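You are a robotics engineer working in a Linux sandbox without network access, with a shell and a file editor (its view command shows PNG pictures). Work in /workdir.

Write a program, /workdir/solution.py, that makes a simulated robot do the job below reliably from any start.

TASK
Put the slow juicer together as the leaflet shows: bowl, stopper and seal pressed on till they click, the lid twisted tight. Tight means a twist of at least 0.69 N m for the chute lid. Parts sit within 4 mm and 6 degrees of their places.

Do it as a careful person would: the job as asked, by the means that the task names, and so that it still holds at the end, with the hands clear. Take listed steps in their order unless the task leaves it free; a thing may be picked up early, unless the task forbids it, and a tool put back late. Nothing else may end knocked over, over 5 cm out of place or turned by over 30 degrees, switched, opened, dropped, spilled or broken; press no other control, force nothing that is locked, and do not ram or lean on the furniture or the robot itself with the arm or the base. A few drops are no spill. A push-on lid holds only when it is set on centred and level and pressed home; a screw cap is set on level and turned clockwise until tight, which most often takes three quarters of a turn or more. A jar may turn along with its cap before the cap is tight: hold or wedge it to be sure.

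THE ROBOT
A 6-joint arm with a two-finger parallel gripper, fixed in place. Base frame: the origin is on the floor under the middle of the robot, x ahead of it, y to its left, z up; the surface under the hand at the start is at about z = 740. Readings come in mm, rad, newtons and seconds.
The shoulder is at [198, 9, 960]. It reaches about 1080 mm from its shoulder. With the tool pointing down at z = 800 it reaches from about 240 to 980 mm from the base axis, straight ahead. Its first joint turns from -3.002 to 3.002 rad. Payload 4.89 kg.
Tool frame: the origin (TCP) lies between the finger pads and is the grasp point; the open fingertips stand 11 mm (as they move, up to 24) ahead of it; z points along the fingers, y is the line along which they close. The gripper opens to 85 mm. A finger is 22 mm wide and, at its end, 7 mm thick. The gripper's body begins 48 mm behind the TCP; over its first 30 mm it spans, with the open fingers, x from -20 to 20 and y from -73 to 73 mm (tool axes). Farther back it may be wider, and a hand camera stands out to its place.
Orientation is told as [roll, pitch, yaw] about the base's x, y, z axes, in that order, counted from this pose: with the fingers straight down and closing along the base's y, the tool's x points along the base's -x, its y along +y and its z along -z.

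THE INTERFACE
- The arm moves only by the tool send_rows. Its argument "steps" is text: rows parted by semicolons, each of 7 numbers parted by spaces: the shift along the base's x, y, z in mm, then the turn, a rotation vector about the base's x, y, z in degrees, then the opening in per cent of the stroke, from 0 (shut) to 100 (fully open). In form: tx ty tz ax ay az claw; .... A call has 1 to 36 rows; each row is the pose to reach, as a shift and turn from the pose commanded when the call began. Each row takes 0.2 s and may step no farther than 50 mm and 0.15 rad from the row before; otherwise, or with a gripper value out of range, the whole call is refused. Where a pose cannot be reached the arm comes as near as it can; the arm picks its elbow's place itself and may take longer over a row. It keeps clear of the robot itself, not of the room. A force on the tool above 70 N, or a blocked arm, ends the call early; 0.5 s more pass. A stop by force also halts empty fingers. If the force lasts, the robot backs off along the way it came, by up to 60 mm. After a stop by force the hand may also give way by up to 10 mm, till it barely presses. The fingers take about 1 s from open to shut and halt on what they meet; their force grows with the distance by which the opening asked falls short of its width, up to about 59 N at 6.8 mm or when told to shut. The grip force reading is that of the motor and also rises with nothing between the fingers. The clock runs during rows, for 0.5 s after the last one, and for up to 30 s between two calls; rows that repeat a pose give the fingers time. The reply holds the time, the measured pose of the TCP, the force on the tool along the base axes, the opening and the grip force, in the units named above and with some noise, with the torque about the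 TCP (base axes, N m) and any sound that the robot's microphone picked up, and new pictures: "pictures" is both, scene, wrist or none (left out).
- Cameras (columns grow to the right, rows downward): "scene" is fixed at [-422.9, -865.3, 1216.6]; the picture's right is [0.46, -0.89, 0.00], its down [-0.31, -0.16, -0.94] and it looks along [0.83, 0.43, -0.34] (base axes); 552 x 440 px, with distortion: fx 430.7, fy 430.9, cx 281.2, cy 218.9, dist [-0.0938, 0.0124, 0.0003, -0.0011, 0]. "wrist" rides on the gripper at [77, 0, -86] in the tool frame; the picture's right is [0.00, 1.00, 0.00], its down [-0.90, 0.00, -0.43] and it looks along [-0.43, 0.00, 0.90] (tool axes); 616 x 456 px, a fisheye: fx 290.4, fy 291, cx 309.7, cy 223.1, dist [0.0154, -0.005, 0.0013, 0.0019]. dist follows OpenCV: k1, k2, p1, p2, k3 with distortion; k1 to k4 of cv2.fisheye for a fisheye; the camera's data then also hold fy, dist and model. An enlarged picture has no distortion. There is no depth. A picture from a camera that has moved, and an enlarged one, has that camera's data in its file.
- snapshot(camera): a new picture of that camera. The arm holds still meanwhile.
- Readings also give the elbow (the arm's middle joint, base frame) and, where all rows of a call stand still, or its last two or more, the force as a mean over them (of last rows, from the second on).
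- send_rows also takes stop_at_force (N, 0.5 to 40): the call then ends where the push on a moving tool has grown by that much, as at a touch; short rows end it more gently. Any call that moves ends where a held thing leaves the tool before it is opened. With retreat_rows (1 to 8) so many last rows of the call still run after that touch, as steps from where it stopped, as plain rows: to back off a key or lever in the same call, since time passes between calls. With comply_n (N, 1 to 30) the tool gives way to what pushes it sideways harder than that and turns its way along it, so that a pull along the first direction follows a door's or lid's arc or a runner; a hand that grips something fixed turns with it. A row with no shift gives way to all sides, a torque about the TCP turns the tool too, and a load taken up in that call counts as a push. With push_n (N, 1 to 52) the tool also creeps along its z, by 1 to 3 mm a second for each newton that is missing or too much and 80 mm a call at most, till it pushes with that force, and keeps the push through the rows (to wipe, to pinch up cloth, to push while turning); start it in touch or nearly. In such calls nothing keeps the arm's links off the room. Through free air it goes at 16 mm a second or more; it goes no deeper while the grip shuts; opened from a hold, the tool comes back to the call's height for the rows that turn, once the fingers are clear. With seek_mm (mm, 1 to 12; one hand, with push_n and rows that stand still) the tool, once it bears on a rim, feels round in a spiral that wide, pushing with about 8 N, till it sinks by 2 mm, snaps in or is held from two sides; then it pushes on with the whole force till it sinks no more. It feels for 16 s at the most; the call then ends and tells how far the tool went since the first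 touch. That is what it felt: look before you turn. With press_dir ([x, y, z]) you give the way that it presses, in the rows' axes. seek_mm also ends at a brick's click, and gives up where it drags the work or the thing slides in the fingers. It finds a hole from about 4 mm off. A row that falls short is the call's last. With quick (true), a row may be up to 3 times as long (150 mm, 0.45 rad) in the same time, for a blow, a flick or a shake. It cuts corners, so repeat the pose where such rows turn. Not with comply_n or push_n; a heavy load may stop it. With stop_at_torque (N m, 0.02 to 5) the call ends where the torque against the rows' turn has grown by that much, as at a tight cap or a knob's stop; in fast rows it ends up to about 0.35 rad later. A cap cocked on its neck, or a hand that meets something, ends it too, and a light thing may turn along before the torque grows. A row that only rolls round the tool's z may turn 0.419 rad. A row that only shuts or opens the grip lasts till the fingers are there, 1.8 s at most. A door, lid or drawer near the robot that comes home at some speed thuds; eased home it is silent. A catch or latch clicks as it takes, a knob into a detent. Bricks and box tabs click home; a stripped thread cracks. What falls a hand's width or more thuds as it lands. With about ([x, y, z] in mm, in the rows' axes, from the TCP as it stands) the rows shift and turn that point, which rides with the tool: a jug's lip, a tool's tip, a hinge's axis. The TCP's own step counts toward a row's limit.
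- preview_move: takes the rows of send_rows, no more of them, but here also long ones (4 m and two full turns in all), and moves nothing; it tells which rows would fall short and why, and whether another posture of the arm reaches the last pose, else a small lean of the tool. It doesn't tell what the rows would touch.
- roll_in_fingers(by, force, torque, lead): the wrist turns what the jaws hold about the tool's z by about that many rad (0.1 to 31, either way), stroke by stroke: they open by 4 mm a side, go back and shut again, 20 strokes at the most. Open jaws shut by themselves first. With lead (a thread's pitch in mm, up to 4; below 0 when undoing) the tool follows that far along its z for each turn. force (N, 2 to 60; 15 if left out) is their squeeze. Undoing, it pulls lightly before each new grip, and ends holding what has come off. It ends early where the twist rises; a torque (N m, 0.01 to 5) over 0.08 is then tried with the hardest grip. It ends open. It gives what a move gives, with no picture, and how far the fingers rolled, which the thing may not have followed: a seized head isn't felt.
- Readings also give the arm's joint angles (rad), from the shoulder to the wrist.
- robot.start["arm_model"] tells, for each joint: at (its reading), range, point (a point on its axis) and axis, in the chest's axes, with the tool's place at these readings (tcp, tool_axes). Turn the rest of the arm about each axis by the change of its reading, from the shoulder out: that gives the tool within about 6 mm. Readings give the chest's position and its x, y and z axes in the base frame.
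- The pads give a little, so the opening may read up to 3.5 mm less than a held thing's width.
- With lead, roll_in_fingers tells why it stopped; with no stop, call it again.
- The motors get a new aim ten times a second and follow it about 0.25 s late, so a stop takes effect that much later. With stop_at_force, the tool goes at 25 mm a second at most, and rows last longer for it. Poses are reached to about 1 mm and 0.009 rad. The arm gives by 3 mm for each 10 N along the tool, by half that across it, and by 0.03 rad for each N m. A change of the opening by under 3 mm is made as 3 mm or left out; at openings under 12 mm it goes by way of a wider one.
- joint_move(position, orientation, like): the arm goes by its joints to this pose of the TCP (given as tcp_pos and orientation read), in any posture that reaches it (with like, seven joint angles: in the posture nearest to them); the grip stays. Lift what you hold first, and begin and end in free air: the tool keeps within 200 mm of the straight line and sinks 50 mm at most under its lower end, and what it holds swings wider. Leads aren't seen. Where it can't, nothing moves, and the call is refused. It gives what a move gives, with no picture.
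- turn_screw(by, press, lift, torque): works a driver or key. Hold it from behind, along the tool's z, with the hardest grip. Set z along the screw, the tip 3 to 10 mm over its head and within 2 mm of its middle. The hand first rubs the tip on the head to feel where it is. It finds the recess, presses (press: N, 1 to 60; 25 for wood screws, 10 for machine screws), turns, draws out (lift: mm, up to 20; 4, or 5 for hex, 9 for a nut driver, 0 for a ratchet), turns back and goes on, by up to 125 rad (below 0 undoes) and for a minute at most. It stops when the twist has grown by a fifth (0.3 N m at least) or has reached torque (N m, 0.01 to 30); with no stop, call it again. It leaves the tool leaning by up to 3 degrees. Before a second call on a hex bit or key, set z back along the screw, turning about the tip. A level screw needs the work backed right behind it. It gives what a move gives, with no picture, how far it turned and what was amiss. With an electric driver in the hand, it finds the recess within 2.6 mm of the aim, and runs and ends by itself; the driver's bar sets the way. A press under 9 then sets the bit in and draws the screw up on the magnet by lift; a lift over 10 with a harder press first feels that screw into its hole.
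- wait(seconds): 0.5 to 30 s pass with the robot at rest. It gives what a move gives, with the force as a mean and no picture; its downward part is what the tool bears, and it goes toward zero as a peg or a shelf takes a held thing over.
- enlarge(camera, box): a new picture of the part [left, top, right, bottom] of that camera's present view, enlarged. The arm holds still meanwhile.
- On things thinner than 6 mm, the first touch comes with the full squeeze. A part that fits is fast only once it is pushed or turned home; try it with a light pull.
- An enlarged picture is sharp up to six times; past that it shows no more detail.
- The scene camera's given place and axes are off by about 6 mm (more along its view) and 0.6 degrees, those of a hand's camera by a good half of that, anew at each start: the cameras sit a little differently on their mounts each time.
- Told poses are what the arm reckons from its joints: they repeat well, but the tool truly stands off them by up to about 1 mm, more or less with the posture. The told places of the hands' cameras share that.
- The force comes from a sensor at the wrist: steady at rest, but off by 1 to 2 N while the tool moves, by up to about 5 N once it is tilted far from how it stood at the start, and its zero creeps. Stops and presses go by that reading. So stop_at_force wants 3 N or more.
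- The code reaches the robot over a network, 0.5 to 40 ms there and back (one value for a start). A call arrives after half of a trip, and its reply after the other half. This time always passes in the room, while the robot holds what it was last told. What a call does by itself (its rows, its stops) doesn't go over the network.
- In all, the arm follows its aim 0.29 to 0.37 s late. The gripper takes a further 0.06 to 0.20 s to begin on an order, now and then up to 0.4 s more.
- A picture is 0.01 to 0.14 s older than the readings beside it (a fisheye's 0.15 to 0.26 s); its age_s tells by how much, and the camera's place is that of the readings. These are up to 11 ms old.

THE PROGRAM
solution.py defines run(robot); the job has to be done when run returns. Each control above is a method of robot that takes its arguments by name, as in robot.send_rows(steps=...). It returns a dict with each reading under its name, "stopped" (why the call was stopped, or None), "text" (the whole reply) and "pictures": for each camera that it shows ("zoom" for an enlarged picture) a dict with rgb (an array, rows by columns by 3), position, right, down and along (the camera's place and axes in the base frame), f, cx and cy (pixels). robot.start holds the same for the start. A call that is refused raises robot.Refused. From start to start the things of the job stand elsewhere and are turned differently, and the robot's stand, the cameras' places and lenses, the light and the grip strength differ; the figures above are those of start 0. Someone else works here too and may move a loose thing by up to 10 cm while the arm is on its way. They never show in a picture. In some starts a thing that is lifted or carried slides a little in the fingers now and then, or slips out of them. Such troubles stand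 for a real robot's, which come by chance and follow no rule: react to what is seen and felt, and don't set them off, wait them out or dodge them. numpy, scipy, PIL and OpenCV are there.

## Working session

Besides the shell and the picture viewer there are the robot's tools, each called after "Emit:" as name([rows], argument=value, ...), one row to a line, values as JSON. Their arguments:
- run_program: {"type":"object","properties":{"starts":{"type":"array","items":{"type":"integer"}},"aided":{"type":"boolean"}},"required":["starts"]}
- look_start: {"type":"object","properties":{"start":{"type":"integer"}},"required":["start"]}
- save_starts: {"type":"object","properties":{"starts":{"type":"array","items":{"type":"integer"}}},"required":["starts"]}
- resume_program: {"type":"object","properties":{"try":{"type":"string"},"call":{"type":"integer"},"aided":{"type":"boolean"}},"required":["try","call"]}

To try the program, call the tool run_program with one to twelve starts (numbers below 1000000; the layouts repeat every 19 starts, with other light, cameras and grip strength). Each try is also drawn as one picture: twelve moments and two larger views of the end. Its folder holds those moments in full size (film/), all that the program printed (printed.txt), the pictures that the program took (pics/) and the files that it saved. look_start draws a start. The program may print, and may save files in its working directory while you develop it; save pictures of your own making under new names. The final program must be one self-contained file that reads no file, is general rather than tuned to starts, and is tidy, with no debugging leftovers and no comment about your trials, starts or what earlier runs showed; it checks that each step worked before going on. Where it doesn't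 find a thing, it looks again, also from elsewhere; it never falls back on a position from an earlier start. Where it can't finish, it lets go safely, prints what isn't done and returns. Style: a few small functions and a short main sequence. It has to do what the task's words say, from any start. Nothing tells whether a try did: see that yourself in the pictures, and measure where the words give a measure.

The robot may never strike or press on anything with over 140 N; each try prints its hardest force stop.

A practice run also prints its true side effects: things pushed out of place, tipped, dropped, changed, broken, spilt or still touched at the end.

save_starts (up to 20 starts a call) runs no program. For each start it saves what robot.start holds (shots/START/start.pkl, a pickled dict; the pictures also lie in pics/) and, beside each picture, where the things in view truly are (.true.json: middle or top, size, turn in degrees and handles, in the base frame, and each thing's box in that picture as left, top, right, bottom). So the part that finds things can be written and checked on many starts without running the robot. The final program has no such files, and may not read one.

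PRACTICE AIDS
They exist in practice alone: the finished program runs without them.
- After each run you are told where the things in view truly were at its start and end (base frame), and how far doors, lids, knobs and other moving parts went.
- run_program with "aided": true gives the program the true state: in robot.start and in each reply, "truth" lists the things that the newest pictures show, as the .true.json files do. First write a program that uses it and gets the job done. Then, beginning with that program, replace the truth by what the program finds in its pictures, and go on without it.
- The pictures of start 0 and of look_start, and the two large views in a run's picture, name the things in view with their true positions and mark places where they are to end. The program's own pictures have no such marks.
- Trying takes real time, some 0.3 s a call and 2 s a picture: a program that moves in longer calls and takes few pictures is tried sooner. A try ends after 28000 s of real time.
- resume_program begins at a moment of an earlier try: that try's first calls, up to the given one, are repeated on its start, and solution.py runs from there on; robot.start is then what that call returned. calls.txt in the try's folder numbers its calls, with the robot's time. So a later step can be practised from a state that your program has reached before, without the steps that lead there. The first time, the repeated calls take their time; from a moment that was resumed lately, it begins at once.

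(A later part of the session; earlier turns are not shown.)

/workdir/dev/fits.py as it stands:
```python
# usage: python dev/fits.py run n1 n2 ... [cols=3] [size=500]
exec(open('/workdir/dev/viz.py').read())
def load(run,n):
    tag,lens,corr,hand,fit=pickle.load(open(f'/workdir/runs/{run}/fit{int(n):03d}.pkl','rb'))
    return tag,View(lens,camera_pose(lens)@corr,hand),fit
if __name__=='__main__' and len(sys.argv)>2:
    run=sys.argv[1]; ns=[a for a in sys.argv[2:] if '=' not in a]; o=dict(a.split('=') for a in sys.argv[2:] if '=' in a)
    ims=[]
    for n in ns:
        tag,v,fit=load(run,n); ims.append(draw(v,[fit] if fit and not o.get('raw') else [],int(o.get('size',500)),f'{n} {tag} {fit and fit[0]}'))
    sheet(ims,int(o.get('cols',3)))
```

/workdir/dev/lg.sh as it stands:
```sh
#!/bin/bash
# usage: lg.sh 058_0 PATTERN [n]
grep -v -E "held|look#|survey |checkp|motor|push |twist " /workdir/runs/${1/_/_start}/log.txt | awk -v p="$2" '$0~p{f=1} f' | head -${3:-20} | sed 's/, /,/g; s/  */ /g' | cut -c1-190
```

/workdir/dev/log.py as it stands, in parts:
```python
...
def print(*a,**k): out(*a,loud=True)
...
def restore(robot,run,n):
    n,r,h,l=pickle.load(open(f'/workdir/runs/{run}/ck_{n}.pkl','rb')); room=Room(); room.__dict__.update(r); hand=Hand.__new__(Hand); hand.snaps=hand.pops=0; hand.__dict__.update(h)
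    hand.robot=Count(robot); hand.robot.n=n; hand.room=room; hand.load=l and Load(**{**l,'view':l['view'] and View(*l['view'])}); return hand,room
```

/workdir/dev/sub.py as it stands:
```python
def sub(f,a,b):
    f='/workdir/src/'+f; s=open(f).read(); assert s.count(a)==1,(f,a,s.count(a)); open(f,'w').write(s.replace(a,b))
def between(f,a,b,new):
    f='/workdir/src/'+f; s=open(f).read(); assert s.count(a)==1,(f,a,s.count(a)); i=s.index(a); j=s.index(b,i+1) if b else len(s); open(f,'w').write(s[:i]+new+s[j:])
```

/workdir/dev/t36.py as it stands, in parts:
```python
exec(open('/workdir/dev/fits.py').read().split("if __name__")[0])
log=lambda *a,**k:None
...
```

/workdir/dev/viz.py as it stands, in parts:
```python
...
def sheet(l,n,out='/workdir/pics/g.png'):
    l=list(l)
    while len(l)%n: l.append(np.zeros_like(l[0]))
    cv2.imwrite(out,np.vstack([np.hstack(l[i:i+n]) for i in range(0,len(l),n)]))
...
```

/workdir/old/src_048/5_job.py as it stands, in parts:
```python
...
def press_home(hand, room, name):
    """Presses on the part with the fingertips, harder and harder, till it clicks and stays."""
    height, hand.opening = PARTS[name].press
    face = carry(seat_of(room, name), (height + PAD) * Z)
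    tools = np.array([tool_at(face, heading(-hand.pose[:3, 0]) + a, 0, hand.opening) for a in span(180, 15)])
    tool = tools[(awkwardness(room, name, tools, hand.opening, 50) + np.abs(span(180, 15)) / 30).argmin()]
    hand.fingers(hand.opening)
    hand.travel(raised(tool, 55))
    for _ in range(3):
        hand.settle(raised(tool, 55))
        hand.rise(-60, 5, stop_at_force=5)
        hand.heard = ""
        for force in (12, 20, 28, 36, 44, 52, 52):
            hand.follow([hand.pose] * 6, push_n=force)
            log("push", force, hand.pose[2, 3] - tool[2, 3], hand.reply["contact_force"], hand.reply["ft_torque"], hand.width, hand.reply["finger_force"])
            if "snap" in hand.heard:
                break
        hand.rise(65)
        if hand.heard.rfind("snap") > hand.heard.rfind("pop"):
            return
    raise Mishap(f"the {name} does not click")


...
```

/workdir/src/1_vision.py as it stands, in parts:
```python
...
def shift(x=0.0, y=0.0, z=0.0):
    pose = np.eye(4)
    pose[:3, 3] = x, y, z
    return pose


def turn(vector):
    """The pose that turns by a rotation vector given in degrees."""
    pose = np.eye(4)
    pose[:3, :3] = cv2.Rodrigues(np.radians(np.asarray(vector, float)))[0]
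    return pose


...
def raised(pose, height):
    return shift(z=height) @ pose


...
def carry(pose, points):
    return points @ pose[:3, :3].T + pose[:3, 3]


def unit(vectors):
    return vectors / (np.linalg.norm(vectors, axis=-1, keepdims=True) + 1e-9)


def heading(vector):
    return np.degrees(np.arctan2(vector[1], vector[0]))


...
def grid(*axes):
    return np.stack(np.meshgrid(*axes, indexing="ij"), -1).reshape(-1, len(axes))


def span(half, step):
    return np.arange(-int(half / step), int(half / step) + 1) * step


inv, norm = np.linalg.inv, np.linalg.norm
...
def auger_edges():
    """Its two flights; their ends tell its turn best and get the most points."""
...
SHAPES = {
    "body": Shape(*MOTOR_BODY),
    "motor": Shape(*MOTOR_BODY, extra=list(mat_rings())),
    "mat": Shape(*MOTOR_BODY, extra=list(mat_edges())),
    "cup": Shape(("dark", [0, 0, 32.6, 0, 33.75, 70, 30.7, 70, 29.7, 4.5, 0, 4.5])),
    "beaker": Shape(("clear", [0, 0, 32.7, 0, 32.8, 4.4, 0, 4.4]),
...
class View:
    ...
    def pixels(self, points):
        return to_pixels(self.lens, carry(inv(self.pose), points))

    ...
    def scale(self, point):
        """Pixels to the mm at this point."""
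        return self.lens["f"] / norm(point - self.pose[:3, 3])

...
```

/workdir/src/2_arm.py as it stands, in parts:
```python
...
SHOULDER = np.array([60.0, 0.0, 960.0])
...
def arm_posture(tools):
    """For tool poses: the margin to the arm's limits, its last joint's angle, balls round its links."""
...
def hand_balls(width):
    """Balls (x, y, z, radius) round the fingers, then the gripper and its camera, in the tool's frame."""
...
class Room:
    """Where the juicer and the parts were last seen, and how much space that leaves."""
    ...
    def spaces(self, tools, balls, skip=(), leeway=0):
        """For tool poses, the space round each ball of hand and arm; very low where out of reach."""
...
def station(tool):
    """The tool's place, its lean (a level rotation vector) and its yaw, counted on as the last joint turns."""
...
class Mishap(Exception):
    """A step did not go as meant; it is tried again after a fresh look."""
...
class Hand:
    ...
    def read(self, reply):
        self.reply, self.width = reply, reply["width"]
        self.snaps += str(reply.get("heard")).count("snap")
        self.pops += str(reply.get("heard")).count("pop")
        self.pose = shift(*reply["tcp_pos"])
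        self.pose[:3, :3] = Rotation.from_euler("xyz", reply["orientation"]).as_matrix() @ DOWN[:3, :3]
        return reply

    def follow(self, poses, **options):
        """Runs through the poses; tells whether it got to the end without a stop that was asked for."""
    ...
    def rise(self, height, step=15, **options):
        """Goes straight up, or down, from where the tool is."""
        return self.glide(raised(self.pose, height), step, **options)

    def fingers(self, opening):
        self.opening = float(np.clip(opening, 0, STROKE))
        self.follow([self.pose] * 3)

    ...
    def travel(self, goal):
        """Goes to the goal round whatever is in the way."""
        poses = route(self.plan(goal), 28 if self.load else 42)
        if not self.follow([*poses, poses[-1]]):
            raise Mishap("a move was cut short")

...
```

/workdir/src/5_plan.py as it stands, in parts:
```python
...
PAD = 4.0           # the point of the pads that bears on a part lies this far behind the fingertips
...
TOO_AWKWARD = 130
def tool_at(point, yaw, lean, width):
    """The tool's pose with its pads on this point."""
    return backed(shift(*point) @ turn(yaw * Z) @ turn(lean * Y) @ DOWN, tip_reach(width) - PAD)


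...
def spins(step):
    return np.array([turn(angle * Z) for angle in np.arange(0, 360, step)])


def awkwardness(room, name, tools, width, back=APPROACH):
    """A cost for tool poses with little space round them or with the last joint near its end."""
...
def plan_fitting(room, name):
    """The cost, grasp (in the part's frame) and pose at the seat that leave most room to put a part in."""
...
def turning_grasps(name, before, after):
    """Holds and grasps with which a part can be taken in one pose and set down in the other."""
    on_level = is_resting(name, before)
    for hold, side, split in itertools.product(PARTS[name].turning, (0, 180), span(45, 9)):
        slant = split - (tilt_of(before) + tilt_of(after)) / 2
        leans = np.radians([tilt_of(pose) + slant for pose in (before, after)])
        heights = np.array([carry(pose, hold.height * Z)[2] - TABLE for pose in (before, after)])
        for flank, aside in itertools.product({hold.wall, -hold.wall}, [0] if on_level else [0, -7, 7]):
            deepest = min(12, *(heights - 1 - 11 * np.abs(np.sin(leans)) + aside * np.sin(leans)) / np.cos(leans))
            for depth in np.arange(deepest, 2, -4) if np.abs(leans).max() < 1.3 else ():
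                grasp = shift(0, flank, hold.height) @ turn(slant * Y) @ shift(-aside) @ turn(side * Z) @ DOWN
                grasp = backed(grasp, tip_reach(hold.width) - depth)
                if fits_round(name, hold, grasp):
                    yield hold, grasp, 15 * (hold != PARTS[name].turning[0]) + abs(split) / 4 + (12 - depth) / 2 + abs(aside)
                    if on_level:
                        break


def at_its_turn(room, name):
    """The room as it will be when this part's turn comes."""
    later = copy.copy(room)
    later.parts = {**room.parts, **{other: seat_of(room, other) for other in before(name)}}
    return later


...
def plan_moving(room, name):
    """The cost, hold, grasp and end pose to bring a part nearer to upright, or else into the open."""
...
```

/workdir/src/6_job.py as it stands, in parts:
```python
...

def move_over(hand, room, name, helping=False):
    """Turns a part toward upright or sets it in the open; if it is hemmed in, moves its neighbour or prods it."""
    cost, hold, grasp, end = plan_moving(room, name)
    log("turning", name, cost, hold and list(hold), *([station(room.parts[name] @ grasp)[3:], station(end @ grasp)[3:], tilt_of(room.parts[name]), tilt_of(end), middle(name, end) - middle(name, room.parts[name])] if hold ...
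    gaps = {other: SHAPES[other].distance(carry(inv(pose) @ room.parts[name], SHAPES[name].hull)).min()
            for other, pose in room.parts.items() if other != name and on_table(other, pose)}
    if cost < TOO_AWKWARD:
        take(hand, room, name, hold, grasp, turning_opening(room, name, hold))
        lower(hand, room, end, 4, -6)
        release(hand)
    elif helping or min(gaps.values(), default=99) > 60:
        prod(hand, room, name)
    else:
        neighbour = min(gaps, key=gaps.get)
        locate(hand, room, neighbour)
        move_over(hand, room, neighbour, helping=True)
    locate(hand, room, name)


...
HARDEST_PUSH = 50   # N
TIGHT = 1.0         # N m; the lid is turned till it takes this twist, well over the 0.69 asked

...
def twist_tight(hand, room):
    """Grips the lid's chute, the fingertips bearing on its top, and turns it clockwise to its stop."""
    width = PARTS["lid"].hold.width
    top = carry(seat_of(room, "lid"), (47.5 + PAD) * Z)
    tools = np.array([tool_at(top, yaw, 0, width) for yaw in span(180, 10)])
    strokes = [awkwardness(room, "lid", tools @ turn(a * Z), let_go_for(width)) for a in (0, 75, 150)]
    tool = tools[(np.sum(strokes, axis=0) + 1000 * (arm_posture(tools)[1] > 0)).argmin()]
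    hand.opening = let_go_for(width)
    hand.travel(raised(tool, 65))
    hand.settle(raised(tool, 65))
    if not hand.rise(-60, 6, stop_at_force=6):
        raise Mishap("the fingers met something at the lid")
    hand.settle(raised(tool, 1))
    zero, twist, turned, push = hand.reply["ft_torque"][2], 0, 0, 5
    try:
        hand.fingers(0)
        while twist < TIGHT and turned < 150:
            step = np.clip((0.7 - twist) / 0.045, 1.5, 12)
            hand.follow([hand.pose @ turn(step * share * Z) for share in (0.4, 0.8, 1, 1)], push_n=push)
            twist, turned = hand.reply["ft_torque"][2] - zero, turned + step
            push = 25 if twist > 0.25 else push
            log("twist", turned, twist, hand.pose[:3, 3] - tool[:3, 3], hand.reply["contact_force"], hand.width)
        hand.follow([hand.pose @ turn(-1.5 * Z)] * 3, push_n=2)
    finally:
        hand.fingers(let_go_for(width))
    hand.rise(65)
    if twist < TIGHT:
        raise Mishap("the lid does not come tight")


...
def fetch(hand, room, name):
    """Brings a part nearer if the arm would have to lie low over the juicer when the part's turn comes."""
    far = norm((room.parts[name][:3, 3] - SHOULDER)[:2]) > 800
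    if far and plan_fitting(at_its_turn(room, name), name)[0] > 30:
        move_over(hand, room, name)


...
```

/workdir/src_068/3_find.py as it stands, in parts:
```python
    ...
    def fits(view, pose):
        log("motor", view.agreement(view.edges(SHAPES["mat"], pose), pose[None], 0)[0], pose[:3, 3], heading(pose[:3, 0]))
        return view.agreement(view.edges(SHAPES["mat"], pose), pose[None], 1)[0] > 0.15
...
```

View /workdir/pics/g.png

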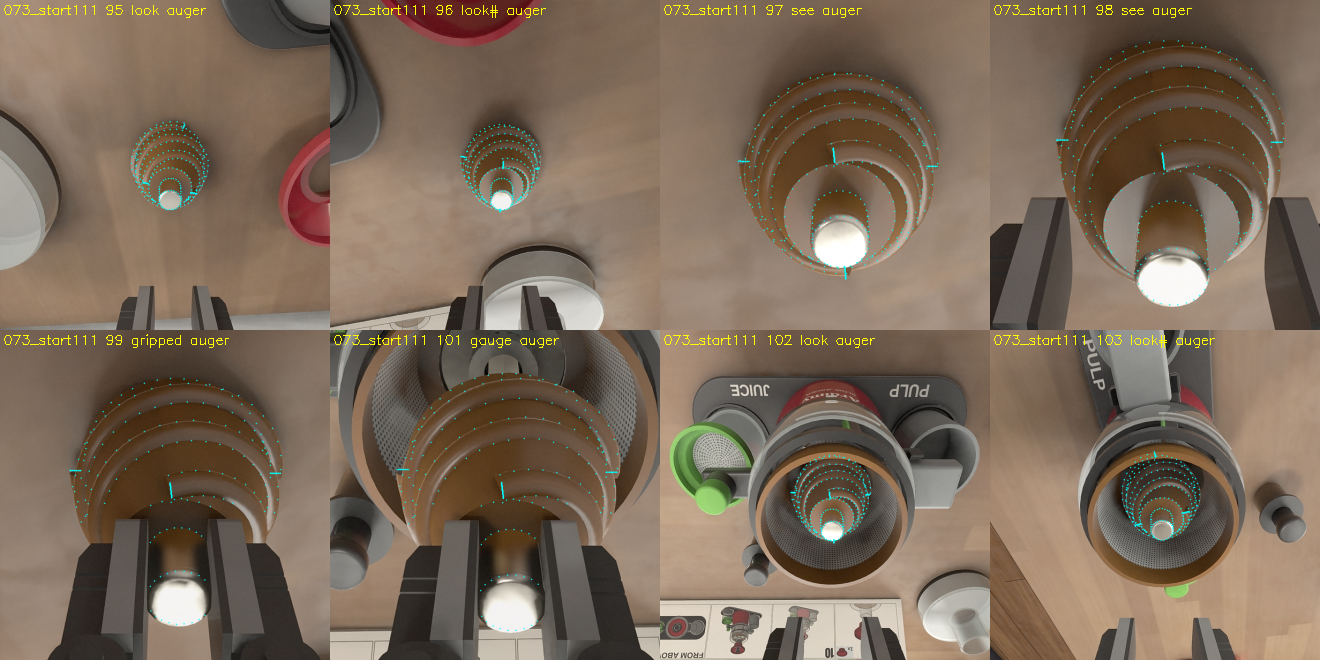

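```bash
cd /workdir && dev/lg.sh 073_111 "plan lid" 12 | tail -7; grep " twist " runs/073_start111/log.txt | sed 's/, /,/g; s/  */ /g' | cut -d' ' -f5- | head -7; cat > dev/t37.py <<'E'
exec(open('/workdir/dev/fits.py').read().split("if __name__")[0])
r='073_start111'; pose=load(r,102)[2][1]; ims=[]
for n in (102,103,109,110,111,112):
    tag,v,fit=load(r,n); c=v.pixels(carry(pose,np.array([[0,0,30.]])))[0]; h=int(42*v.scale(pose[:3,3]))
    im=(255*(v.lens['rgb']/255.)**.6).astype(np.uint8)[:,:,::-1]; x,y=np.int32(c); k=420/(2*h)
    im=cv2.resize(im[y-h:y+h,x-h:x+h],(420,420),interpolation=cv2.INTER_CUBIC)
    e=np.vstack(list(auger_edges())[4:])[::12]
    for u in (v.pixels(carry(pose,e[:,:3]))-[x-h,y-h]+.5)*k: cv2.circle(im,np.int32(u),1,(255,255,0),-1)
    cv2.putText(im,f'{n} {tag} {fit[0]}',(3,14),0,.45,(0,255,255),1); ims.append(im)
sheet(ims,3)
E
python3 dev/t37.py
```

```text
 404 836.6 gauge lid 0.58 0.58 0.52 [-0.0,-0.0,-0.0] [0.0,-0.0,0.0] 44.0 #108
 408 843.5 lowered [0.26,-0.56,4.68] [0.1,0.0,-1.1] False
 414 853.6 look lid seat_fits [0.6,0.6,0.6] [-0.01,0.14,208.44] 0.05 #109
 443 900.2 look lid seat_fits [0.6,0.6,0.51] [0.12,0.26,205.3] 0.15 #111
 443 900.2 plan hopper 0.32 [-0.0,-0.0,-30.01] [-0.0,-0.0,-59.99]
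 445 908.2 see hopper 0.88 [-0.26,0.27,0.0] 0.01 #113
 448 913.6 see hopper 0.81 [0.02,0.39,0.0] 0.0 #114
12.0 0.08 [0.25,0.23,0.8] [0.2,-1.1,4.4] 42.8
24.0 0.09 [0.35,0.23,0.3] [0.5,-0.9,4.6] 42.8
36.0 0.09 [0.35,0.13,-0.1] [0.0,-1.2,4.9] 42.8
48.0 0.1 [0.25,0.03,-0.6] [-0.3,-0.7,4.2] 42.8
60.0 0.08 [0.15,-0.07,-1.0] [-1.4,-0.8,4.2] 42.8
72.0 0.33 [0.15,0.03,-1.1] [-1.7,0.7,4.0] 42.8
80.22 0.54 [0.25,0.03,-1.4] [-3.2,3.1,25.0] 42.8
```

View /workdir/pics/g.png

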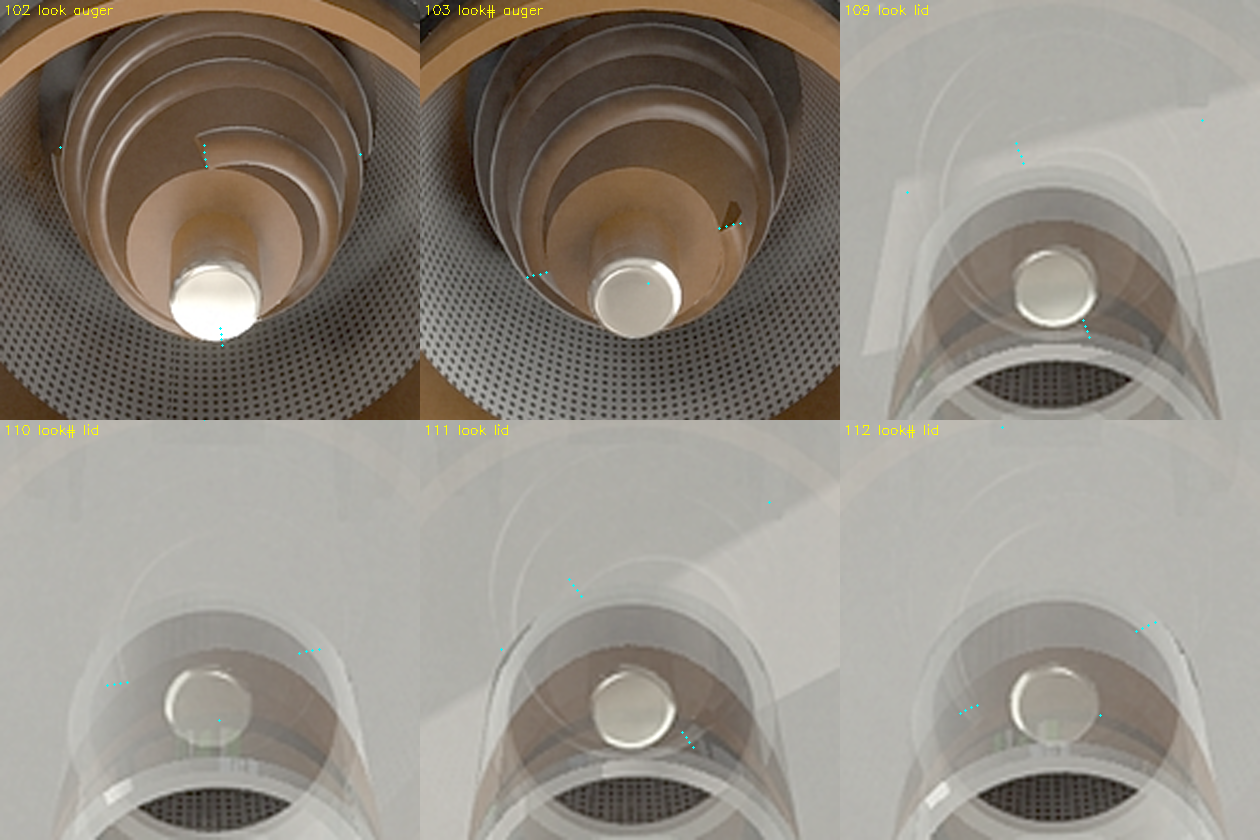

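```bash
cd /workdir && python3 - <<'E'
exec(open('/workdir/dev/sub.py').read())
sub('6_job.py','''TIGHT = 1.0         # N m; the lid is turned till it takes this twist, well over the 0.69 asked''','''TIGHT = 0.7         # N m''')
between('6_job.py','''    zero, twist, turned, push = hand.reply''','''    finally:''','''    zero, twists, turned = hand.reply["ft_torque"][2], np.zeros(1), 0
    try:
        hand.fingers(0)
        while (twists > TIGHT).sum() < 5 and twists[-1] < 1.2 * TIGHT and turned < 150:
            step = np.clip((TIGHT - twists.max()) / 0.045, 1.5, min(12, 3 + turned))
            hand.follow([hand.pose @ turn(step * share * Z) for share in (0.4, 0.8, 1, 1)],
                        push_n=28 if twists.max() > 0.25 else 5)
            twists, turned = np.r_[twists, hand.reply["ft_torque"][2] - zero], turned + step
            log("twist", turned, twists[-1], hand.pose[:3, 3] - tool[:3, 3], hand.reply["contact_force"], hand.width)
        hand.follow([hand.pose @ turn(-1.2 * Z)] * 3, push_n=2)
''')
sub('6_job.py','''    if twist < TIGHT:''','''    if twists.max() < TIGHT:''')
sub('6_job.py','''    """Grips the lid's chute, the fingertips bearing on its top, and turns it clockwise to its stop."""''','''    """Turns the lid by its chute till the twist stays over TIGHT; a push keeps the motor from turning along."""''')
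sub('5_plan.py','(0, 180), span(45, 9))','(0, 180), span(72, 9))')
E
cat > dev/t38.py <<'E'
exec(open('/workdir/dev/fits.py').read().split("if __name__")[0])
log=lambda *a,**k:None
def rm(r,n): room=Room(); room.__dict__.update(pickle.load(open(f'/workdir/runs/{r}/ck_{n}.pkl','rb'))[1]); return room
room=rm(sys.argv[1],27); p0=room.parts['lid']; print(carry(inv(room.motor),p0[:3,3]).round())
for a in range(0,360,45):
    room.parts['lid']=shift(*(room.motor@turn(a*Z))[:3,0]*95)@p0; t=time.time()
    c,h,g,e=plan_moving(room,'lid'); print(a,carry(inv(room.motor),room.parts['lid'][:3,3]).round(),round(norm((room.parts['lid'][:3,3]-SHOULDER)[:2])),round(c,1),h and (h.height,round(norm(station(room.parts['lid']@g)[3:5]))),round(time.time()-t),flush=True)
E
python3 dev/t38.py 073_start92 > /tmp/a.txt & python3 dev/t38.py 073_start89; wait; cat /tmp/a.txt
```

```text
[-246.  263.    0.]
0 [-151.  263.    0.] 1026 29.0 (85, 36) 1
45 [-179.  331.    0.] 1097 inf None 1
90 [-246.  358.    0.] 1139 inf None 1
135 [-313.  331.    0.] 1130 inf None 1
180 [-341.  263.    0.] 1076 inf None 1
225 [-313.  196.    0.] 1003 9.1 (66, 27) 1
270 [-246.  168.    0.] 956 6.1 (66, 18) 2
315 [-179.  196.    0.] 966 6.2 (66, 18) 2
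[-272.  280.    0.]
0 [-177.  280.    0.] 1039 27.9 (85, 36) 1
45 [-205.  347.    0.] 1110 inf None 1
90 [-272.  375.    0.] 1150 inf None 1
135 [-340.  347.    0.] 1140 inf None 1
180 [-367.  280.    0.] 1084 inf None 1
225 [-340.  213.    0.] 1012 11.8 (66, 27) 1
270 [-272.  185.    0.] 966 6.1 (66, 18) 2
315 [-205.  213.    0.] 978 6.1 (66, 18) 2
```

```bash
cd /workdir && cat > dev/t39.py <<'E'
exec(open('/workdir/dev/fits.py').read().split("if __name__")[0])
log=lambda *a,**k:None
def rm(r,n): room=Room(); room.__dict__.update(pickle.load(open(f'/workdir/runs/{r}/ck_{n}.pkl','rb'))[1]); return room
room=rm('073_start92',27); p0=room.parts['lid']
for x,y in ((-367,280),(-320,334),(-205,347),(-300,300),(-250,320)):
    start=room.parts['lid']=room.motor@shift(x,y,0); rows=[]
    for hold,grasp,cost in turning_grasps('lid',start,start):
        picks=start@spins(5)@grasp; m=arm_posture(picks)[0]; sp=room.spaces(picks,hand_balls(62),['lid'],leeway=500)
        for i in np.argsort(-m)[:6]: rows.append((m[i],sp[i].min(),sp[i].argmin()-len(hand_balls(62)),hold.height,*station(picks[i])[3:]))
    rows=np.array(rows); ok=rows[rows[:,1]>3]
    print((x,y),round(norm((start[:3,3]-SHOULDER)[:2])),'best reach',rows[rows[:,0].argmax()].round(),'free:',ok[ok[:,0].argmax()].round())
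E
python3 dev/t39.py; grep -h -B1 -A3 "is not where it was" runs/06[8]_*/log.txt runs/07[03]_*/log.txt runs/05[45]_*/log.txt | grep -c "where"
```

```text
(-367, 280) 1084 best reach [ -8. -12.  21.  85. -27. -57. -25.] free: [-27.   4. -37.  85.  -8. -44. -10.]
(-320, 334) 1122 best reach [ -46.  -21.   17.   85.  -32.  -55. -210.] free: [-53.   4.  16.  85. -35. -41. -40.]
(-205, 347) 1110 best reach [ -34.  -60.   19.   85.  -36.  -52. -215.] free: [-68.  12.  -2.  85. -21. -29. -35.]
(-300, 300) 1084 best reach [ -8. -33.  18.  85. -32. -55. -30.] free: [-22.   4.  20.  85. -23. -39. -30.]
(-250, 320) 1092 best reach [-15. -66.  18.  85. -32. -55. -30.] free: [-30.   4.  20.  85. -26. -37. -35.]
8
```

```bash
cd /workdir && python3 - <<'E'
exec(open('/workdir/dev/sub.py').read())
sub('5_plan.py','(0, 180), span(72, 9))','(0, 180), span(54, 9))')
sub('6_job.py','''def move_over(hand, room, name, helping=False):
''','''def distance_out(pose):
    return norm((pose[:3, 3] - SHOULDER)[:2])


def draw_nearer(hand, room, name):
    """Slides a part that stands out of reach toward the robot, the closed fingertips pressing on its near edge."""
    pose, shape = room.parts[name], SHAPES[name]
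    way = unit((SHOULDER - pose[:3, 3]) * [1, 1, 0])
    edge = shape.hull[np.hypot(*shape.hull.T[:2]) > shape.radius - 4, 2].max()
    choices = grid(span(40, 5), np.arange(-65, -29, 5), span(40, 10), [8, 14, 22])
    tools = np.array([tool_at(pose[:3, 3] + (shape.radius - inward) * carry(turn(side * Z), way) + (edge + 2 * PAD) * Z,
                              heading(-way) + yaw, lean, 0) for yaw, lean, side, inward in choices])
    costs = np.max([awkwardness(room, name, shift(*step * way) @ tools, 0, 0) for step in (0, 40, 80)], axis=0)
    tool = tools[(costs + np.abs(choices[:, 2]) / 2 - choices[:, 3] / 2).argmin()]
    log("draw", name, costs.min(), choices[(costs + np.abs(choices[:, 2]) / 2 - choices[:, 3] / 2).argmin()], arm_posture(tool[None])[0])
    if costs.min() > TOO_AWKWARD:
        raise Mishap(f"the {name} is out of reach")
    hand.fingers(0)
    hand.travel(raised(tool, 25))
    hand.rise(-35, 4, stop_at_force=4)
    log("touch", hand.pose[:3, 3] - tool[:3, 3], hand.reply["contact_force"])
    hand.follow([shift(*step * way) @ hand.pose for step in range(0, 81, 5)], push_n=6, press_dir=[0, 0, -1])
    log("drawn", hand.pose[:3, 3] - tool[:3, 3], hand.reply["contact_force"])
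    hand.rise(60)


def move_over(hand, room, name, helping=False):
''')
sub('6_job.py','''    elif helping or min(gaps''','''    elif distance_out(room.parts[name]) > 1000:
        draw_nearer(hand, room, name)
    elif helping or min(gaps''')
sub('6_job.py','''    far = norm((room.parts[name][:3, 3] - SHOULDER)[:2]) > 800
    if far and plan_fitting(at_its_turn(room, name), name)[0] > 30:
        move_over(hand, room, name)
''','''    for _ in range(3):
        if distance_out(room.parts[name]) > 800 and plan_fitting(at_its_turn(room, name), name)[0] > 30:
            move_over(hand, room, name)
''')
E
cat > dev/e4.py <<'E'
def run(robot):
    global LOUD
    hand,room=restore(robot,'073_start92',39); hand.load=None; hand.read(robot.start); LOUD=True; QUIET.update(['held','look#','gauge','see'])
    try:
        fetch(hand,room,'lid')
    except Exception as e: print(repr(e))
E
./build.sh dev/log.py dev/e4.py; ls runs/073_start92/ck_39*
```

```text
runs/073_start92/ck_39.pkl
```

Emit:
resume_program(try="073_start92", call=39)

```text
start 92: the program ran to its end; ended at 137 s after 0 calls; force stops 0; side effects: none; picture: runs/074_start92/film.png
truly, at the start (base frame, mm): 
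truly, at the end (base frame, mm): 
turning lid inf None
draw lid 1227.07 [-15.0, -55.0, 0.0, 8.0] 0.7
Mishap('the lid is out of reach')
```

```bash
cd /workdir && cat > dev/t39.py <<'E'
exec(open('/workdir/dev/fits.py').read().split("if __name__")[0])
log=lambda *a,**k:None
def rm(r,n): room=Room(); room.__dict__.update(pickle.load(open(f'/workdir/runs/{r}/ck_{n}.pkl','rb'))[1]); return room
room=rm('073_start92',39); name='lid'; shape=SHAPES[name]
for x,y in ((-320,334),(-367,280),(-205,347),(-300,300),(-250,320)):
    pose=room.parts['lid']=room.motor@shift(x,y,0)
    way = unit((SHOULDER - pose[:3, 3]) * [1, 1, 0])
    edge=44
    choices = grid(span(60, 5), np.arange(-65, -19, 5), span(40, 10), [5,8, 14])
    tools = np.array([tool_at(pose[:3, 3] + (shape.radius - inward) * carry(turn(side * Z), way) + (edge + 2 * PAD) * Z,heading(-way) + yaw, lean, 0) for yaw, lean, side, inward in choices])
    m=arm_posture(tools)[0]; sp=np.min([room.spaces(shift(*s*way)@tools,hand_balls(0),['lid'],leeway=500) for s in (0,40)],axis=0)
    rows=np.c_[m,sp.min(1),sp.argmin(1)-len(hand_balls(0)),choices]; ok=rows[rows[:,1]>2]
    print((x,y),round(distance_out(pose)),'best reach',rows[rows[:,0].argmax()].round(),'free:',ok[ok[:,0].argmax()].round())
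E
python3 dev/t39.py
```

```text
(-320, 334) 1122 best reach [ 14. -52.  21.   0. -60.   0.   5.] free: [ -5.   6.  21. -15. -50. -20.   5.]
(-367, 280) 1084 best reach [ 52. -34.  21.   0. -60.   0.   5.] free: [ 33.   3.  21. -15. -50.  20.   8.]
(-205, 347) 1110 best reach [ 26. -74.  20.   0. -60.   0.   5.] free: [-19.   2.  20. -25. -40. -20.   5.]
(-300, 300) 1084 best reach [ 52. -59.  21.   0. -60.   0.   5.] free: [ 28.   6.  21. -20. -50. -20.   5.]
(-250, 320) 1092 best reach [ 45. -71.  21.   0. -60.   0.   5.] free: [  5.   4.  21. -30. -50. -20.   5.]
```

```bash
cd /workdir; ls; wc -l src/*.py; cat build.sh; cat dev/log.py dev/e3.py
```

```text
__pycache__
build.sh
dev
old
pics
runs
shots
solution.py
src
src_058
src_068
start0
  466 src/1_vision.py
  310 src/2_arm.py
   77 src/3_find.py
  268 src/4_parts.py
  173 src/5_plan.py
  429 src/6_job.py
 1723 total
#!/bin/bash
cd /workdir; cat src/[1-9]*.py "$@" > solution.py; python3 -m py_compile solution.py


import pickle, os, builtins, traceback, time
LIMIT=900
FITS=[]; QUIET=set(); LOUD=False; CLOCK=[0,0]
def out(*a,loud=False):
    builtins.print(f'{CLOCK[0]:4d} {CLOCK[1]:6.1f}',*a,file=open('log.txt','a'))
    if loud or (LOUD and a[0] not in QUIET): builtins.print(*a,flush=True)
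def print(*a,**k): out(*a,loud=True)
def log(*a,view=None,fit=None):
    out(*[np.round(np.float64(x),2).tolist() if isinstance(x,(np.ndarray,float,np.floating)) else x for x in a],*([f'#{len(FITS)}'] if view is not None else []))
    if view is not None:
        FITS.append(1); pickle.dump((a[0],view.lens,inv(camera_pose(view.lens))@view.pose,view.hand,fit),open(f'fit{len(FITS)-1:03d}.pkl','wb'))
class Count:
    def __init__(s,r): s.t0=time.process_time(); s.r=r; s.n=0; s.start=r.start; s.Refused=r.Refused
    def __getattr__(s,k):
        f=getattr(s.r,k)
        def g(**kw):
            if time.process_time()-s.t0>LIMIT: raise SystemError('dev time limit')
            s.n+=1; r=f(**kw); CLOCK[:]=s.n,r.get('t',CLOCK[1])
            extra={a:b for a,b in r.items() if a not in KNOWN and 'times' not in a and 'so far' not in a and 'stopped in row' not in a}
            if extra or (r['stopped'] and 'as much as was asked' not in r['stopped']): out('   !',k,(r['stopped'] or '').split(';')[0][:70],extra or '',r.get('tcp_pos'))
            return r
        return g
KNOWN={'stopped','text','t','tcp_pos','orientation','contact_force','ft_torque','width','finger_force','joint angles','elbow','chest position','chest axes','pictures',"joints allow a turn about the tool's z of",'truth','taken','mean force'}
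def save(hand,room,tag):
    n=hand.robot.n
    pickle.dump((n,room.__dict__,{k:v for k,v in hand.__dict__.items() if k not in('robot','room','load')},hand.load and {**hand.load.__dict__,'view':hand.load.view and (hand.load.view.lens,hand.load.view.pose,hand.load.view.hand)}),open(f'ck_{n}.pkl','wb')); out('== checkpoint',tag,n)
def restore(robot,run,n):
    n,r,h,l=pickle.load(open(f'/workdir/runs/{run}/ck_{n}.pkl','rb')); room=Room(); room.__dict__.update(r); hand=Hand.__new__(Hand); hand.snaps=hand.pops=0; hand.__dict__.update(h)
    hand.robot=Count(robot); hand.robot.n=n; hand.room=room; hand.load=l and Load(**{**l,'view':l['view'] and View(*l['view'])}); return hand,room
_run=run
def run(robot):
    try: _run(Count(robot))
    except Exception as e: print('CRASH',repr(e)); out(traceback.format_exc())
```

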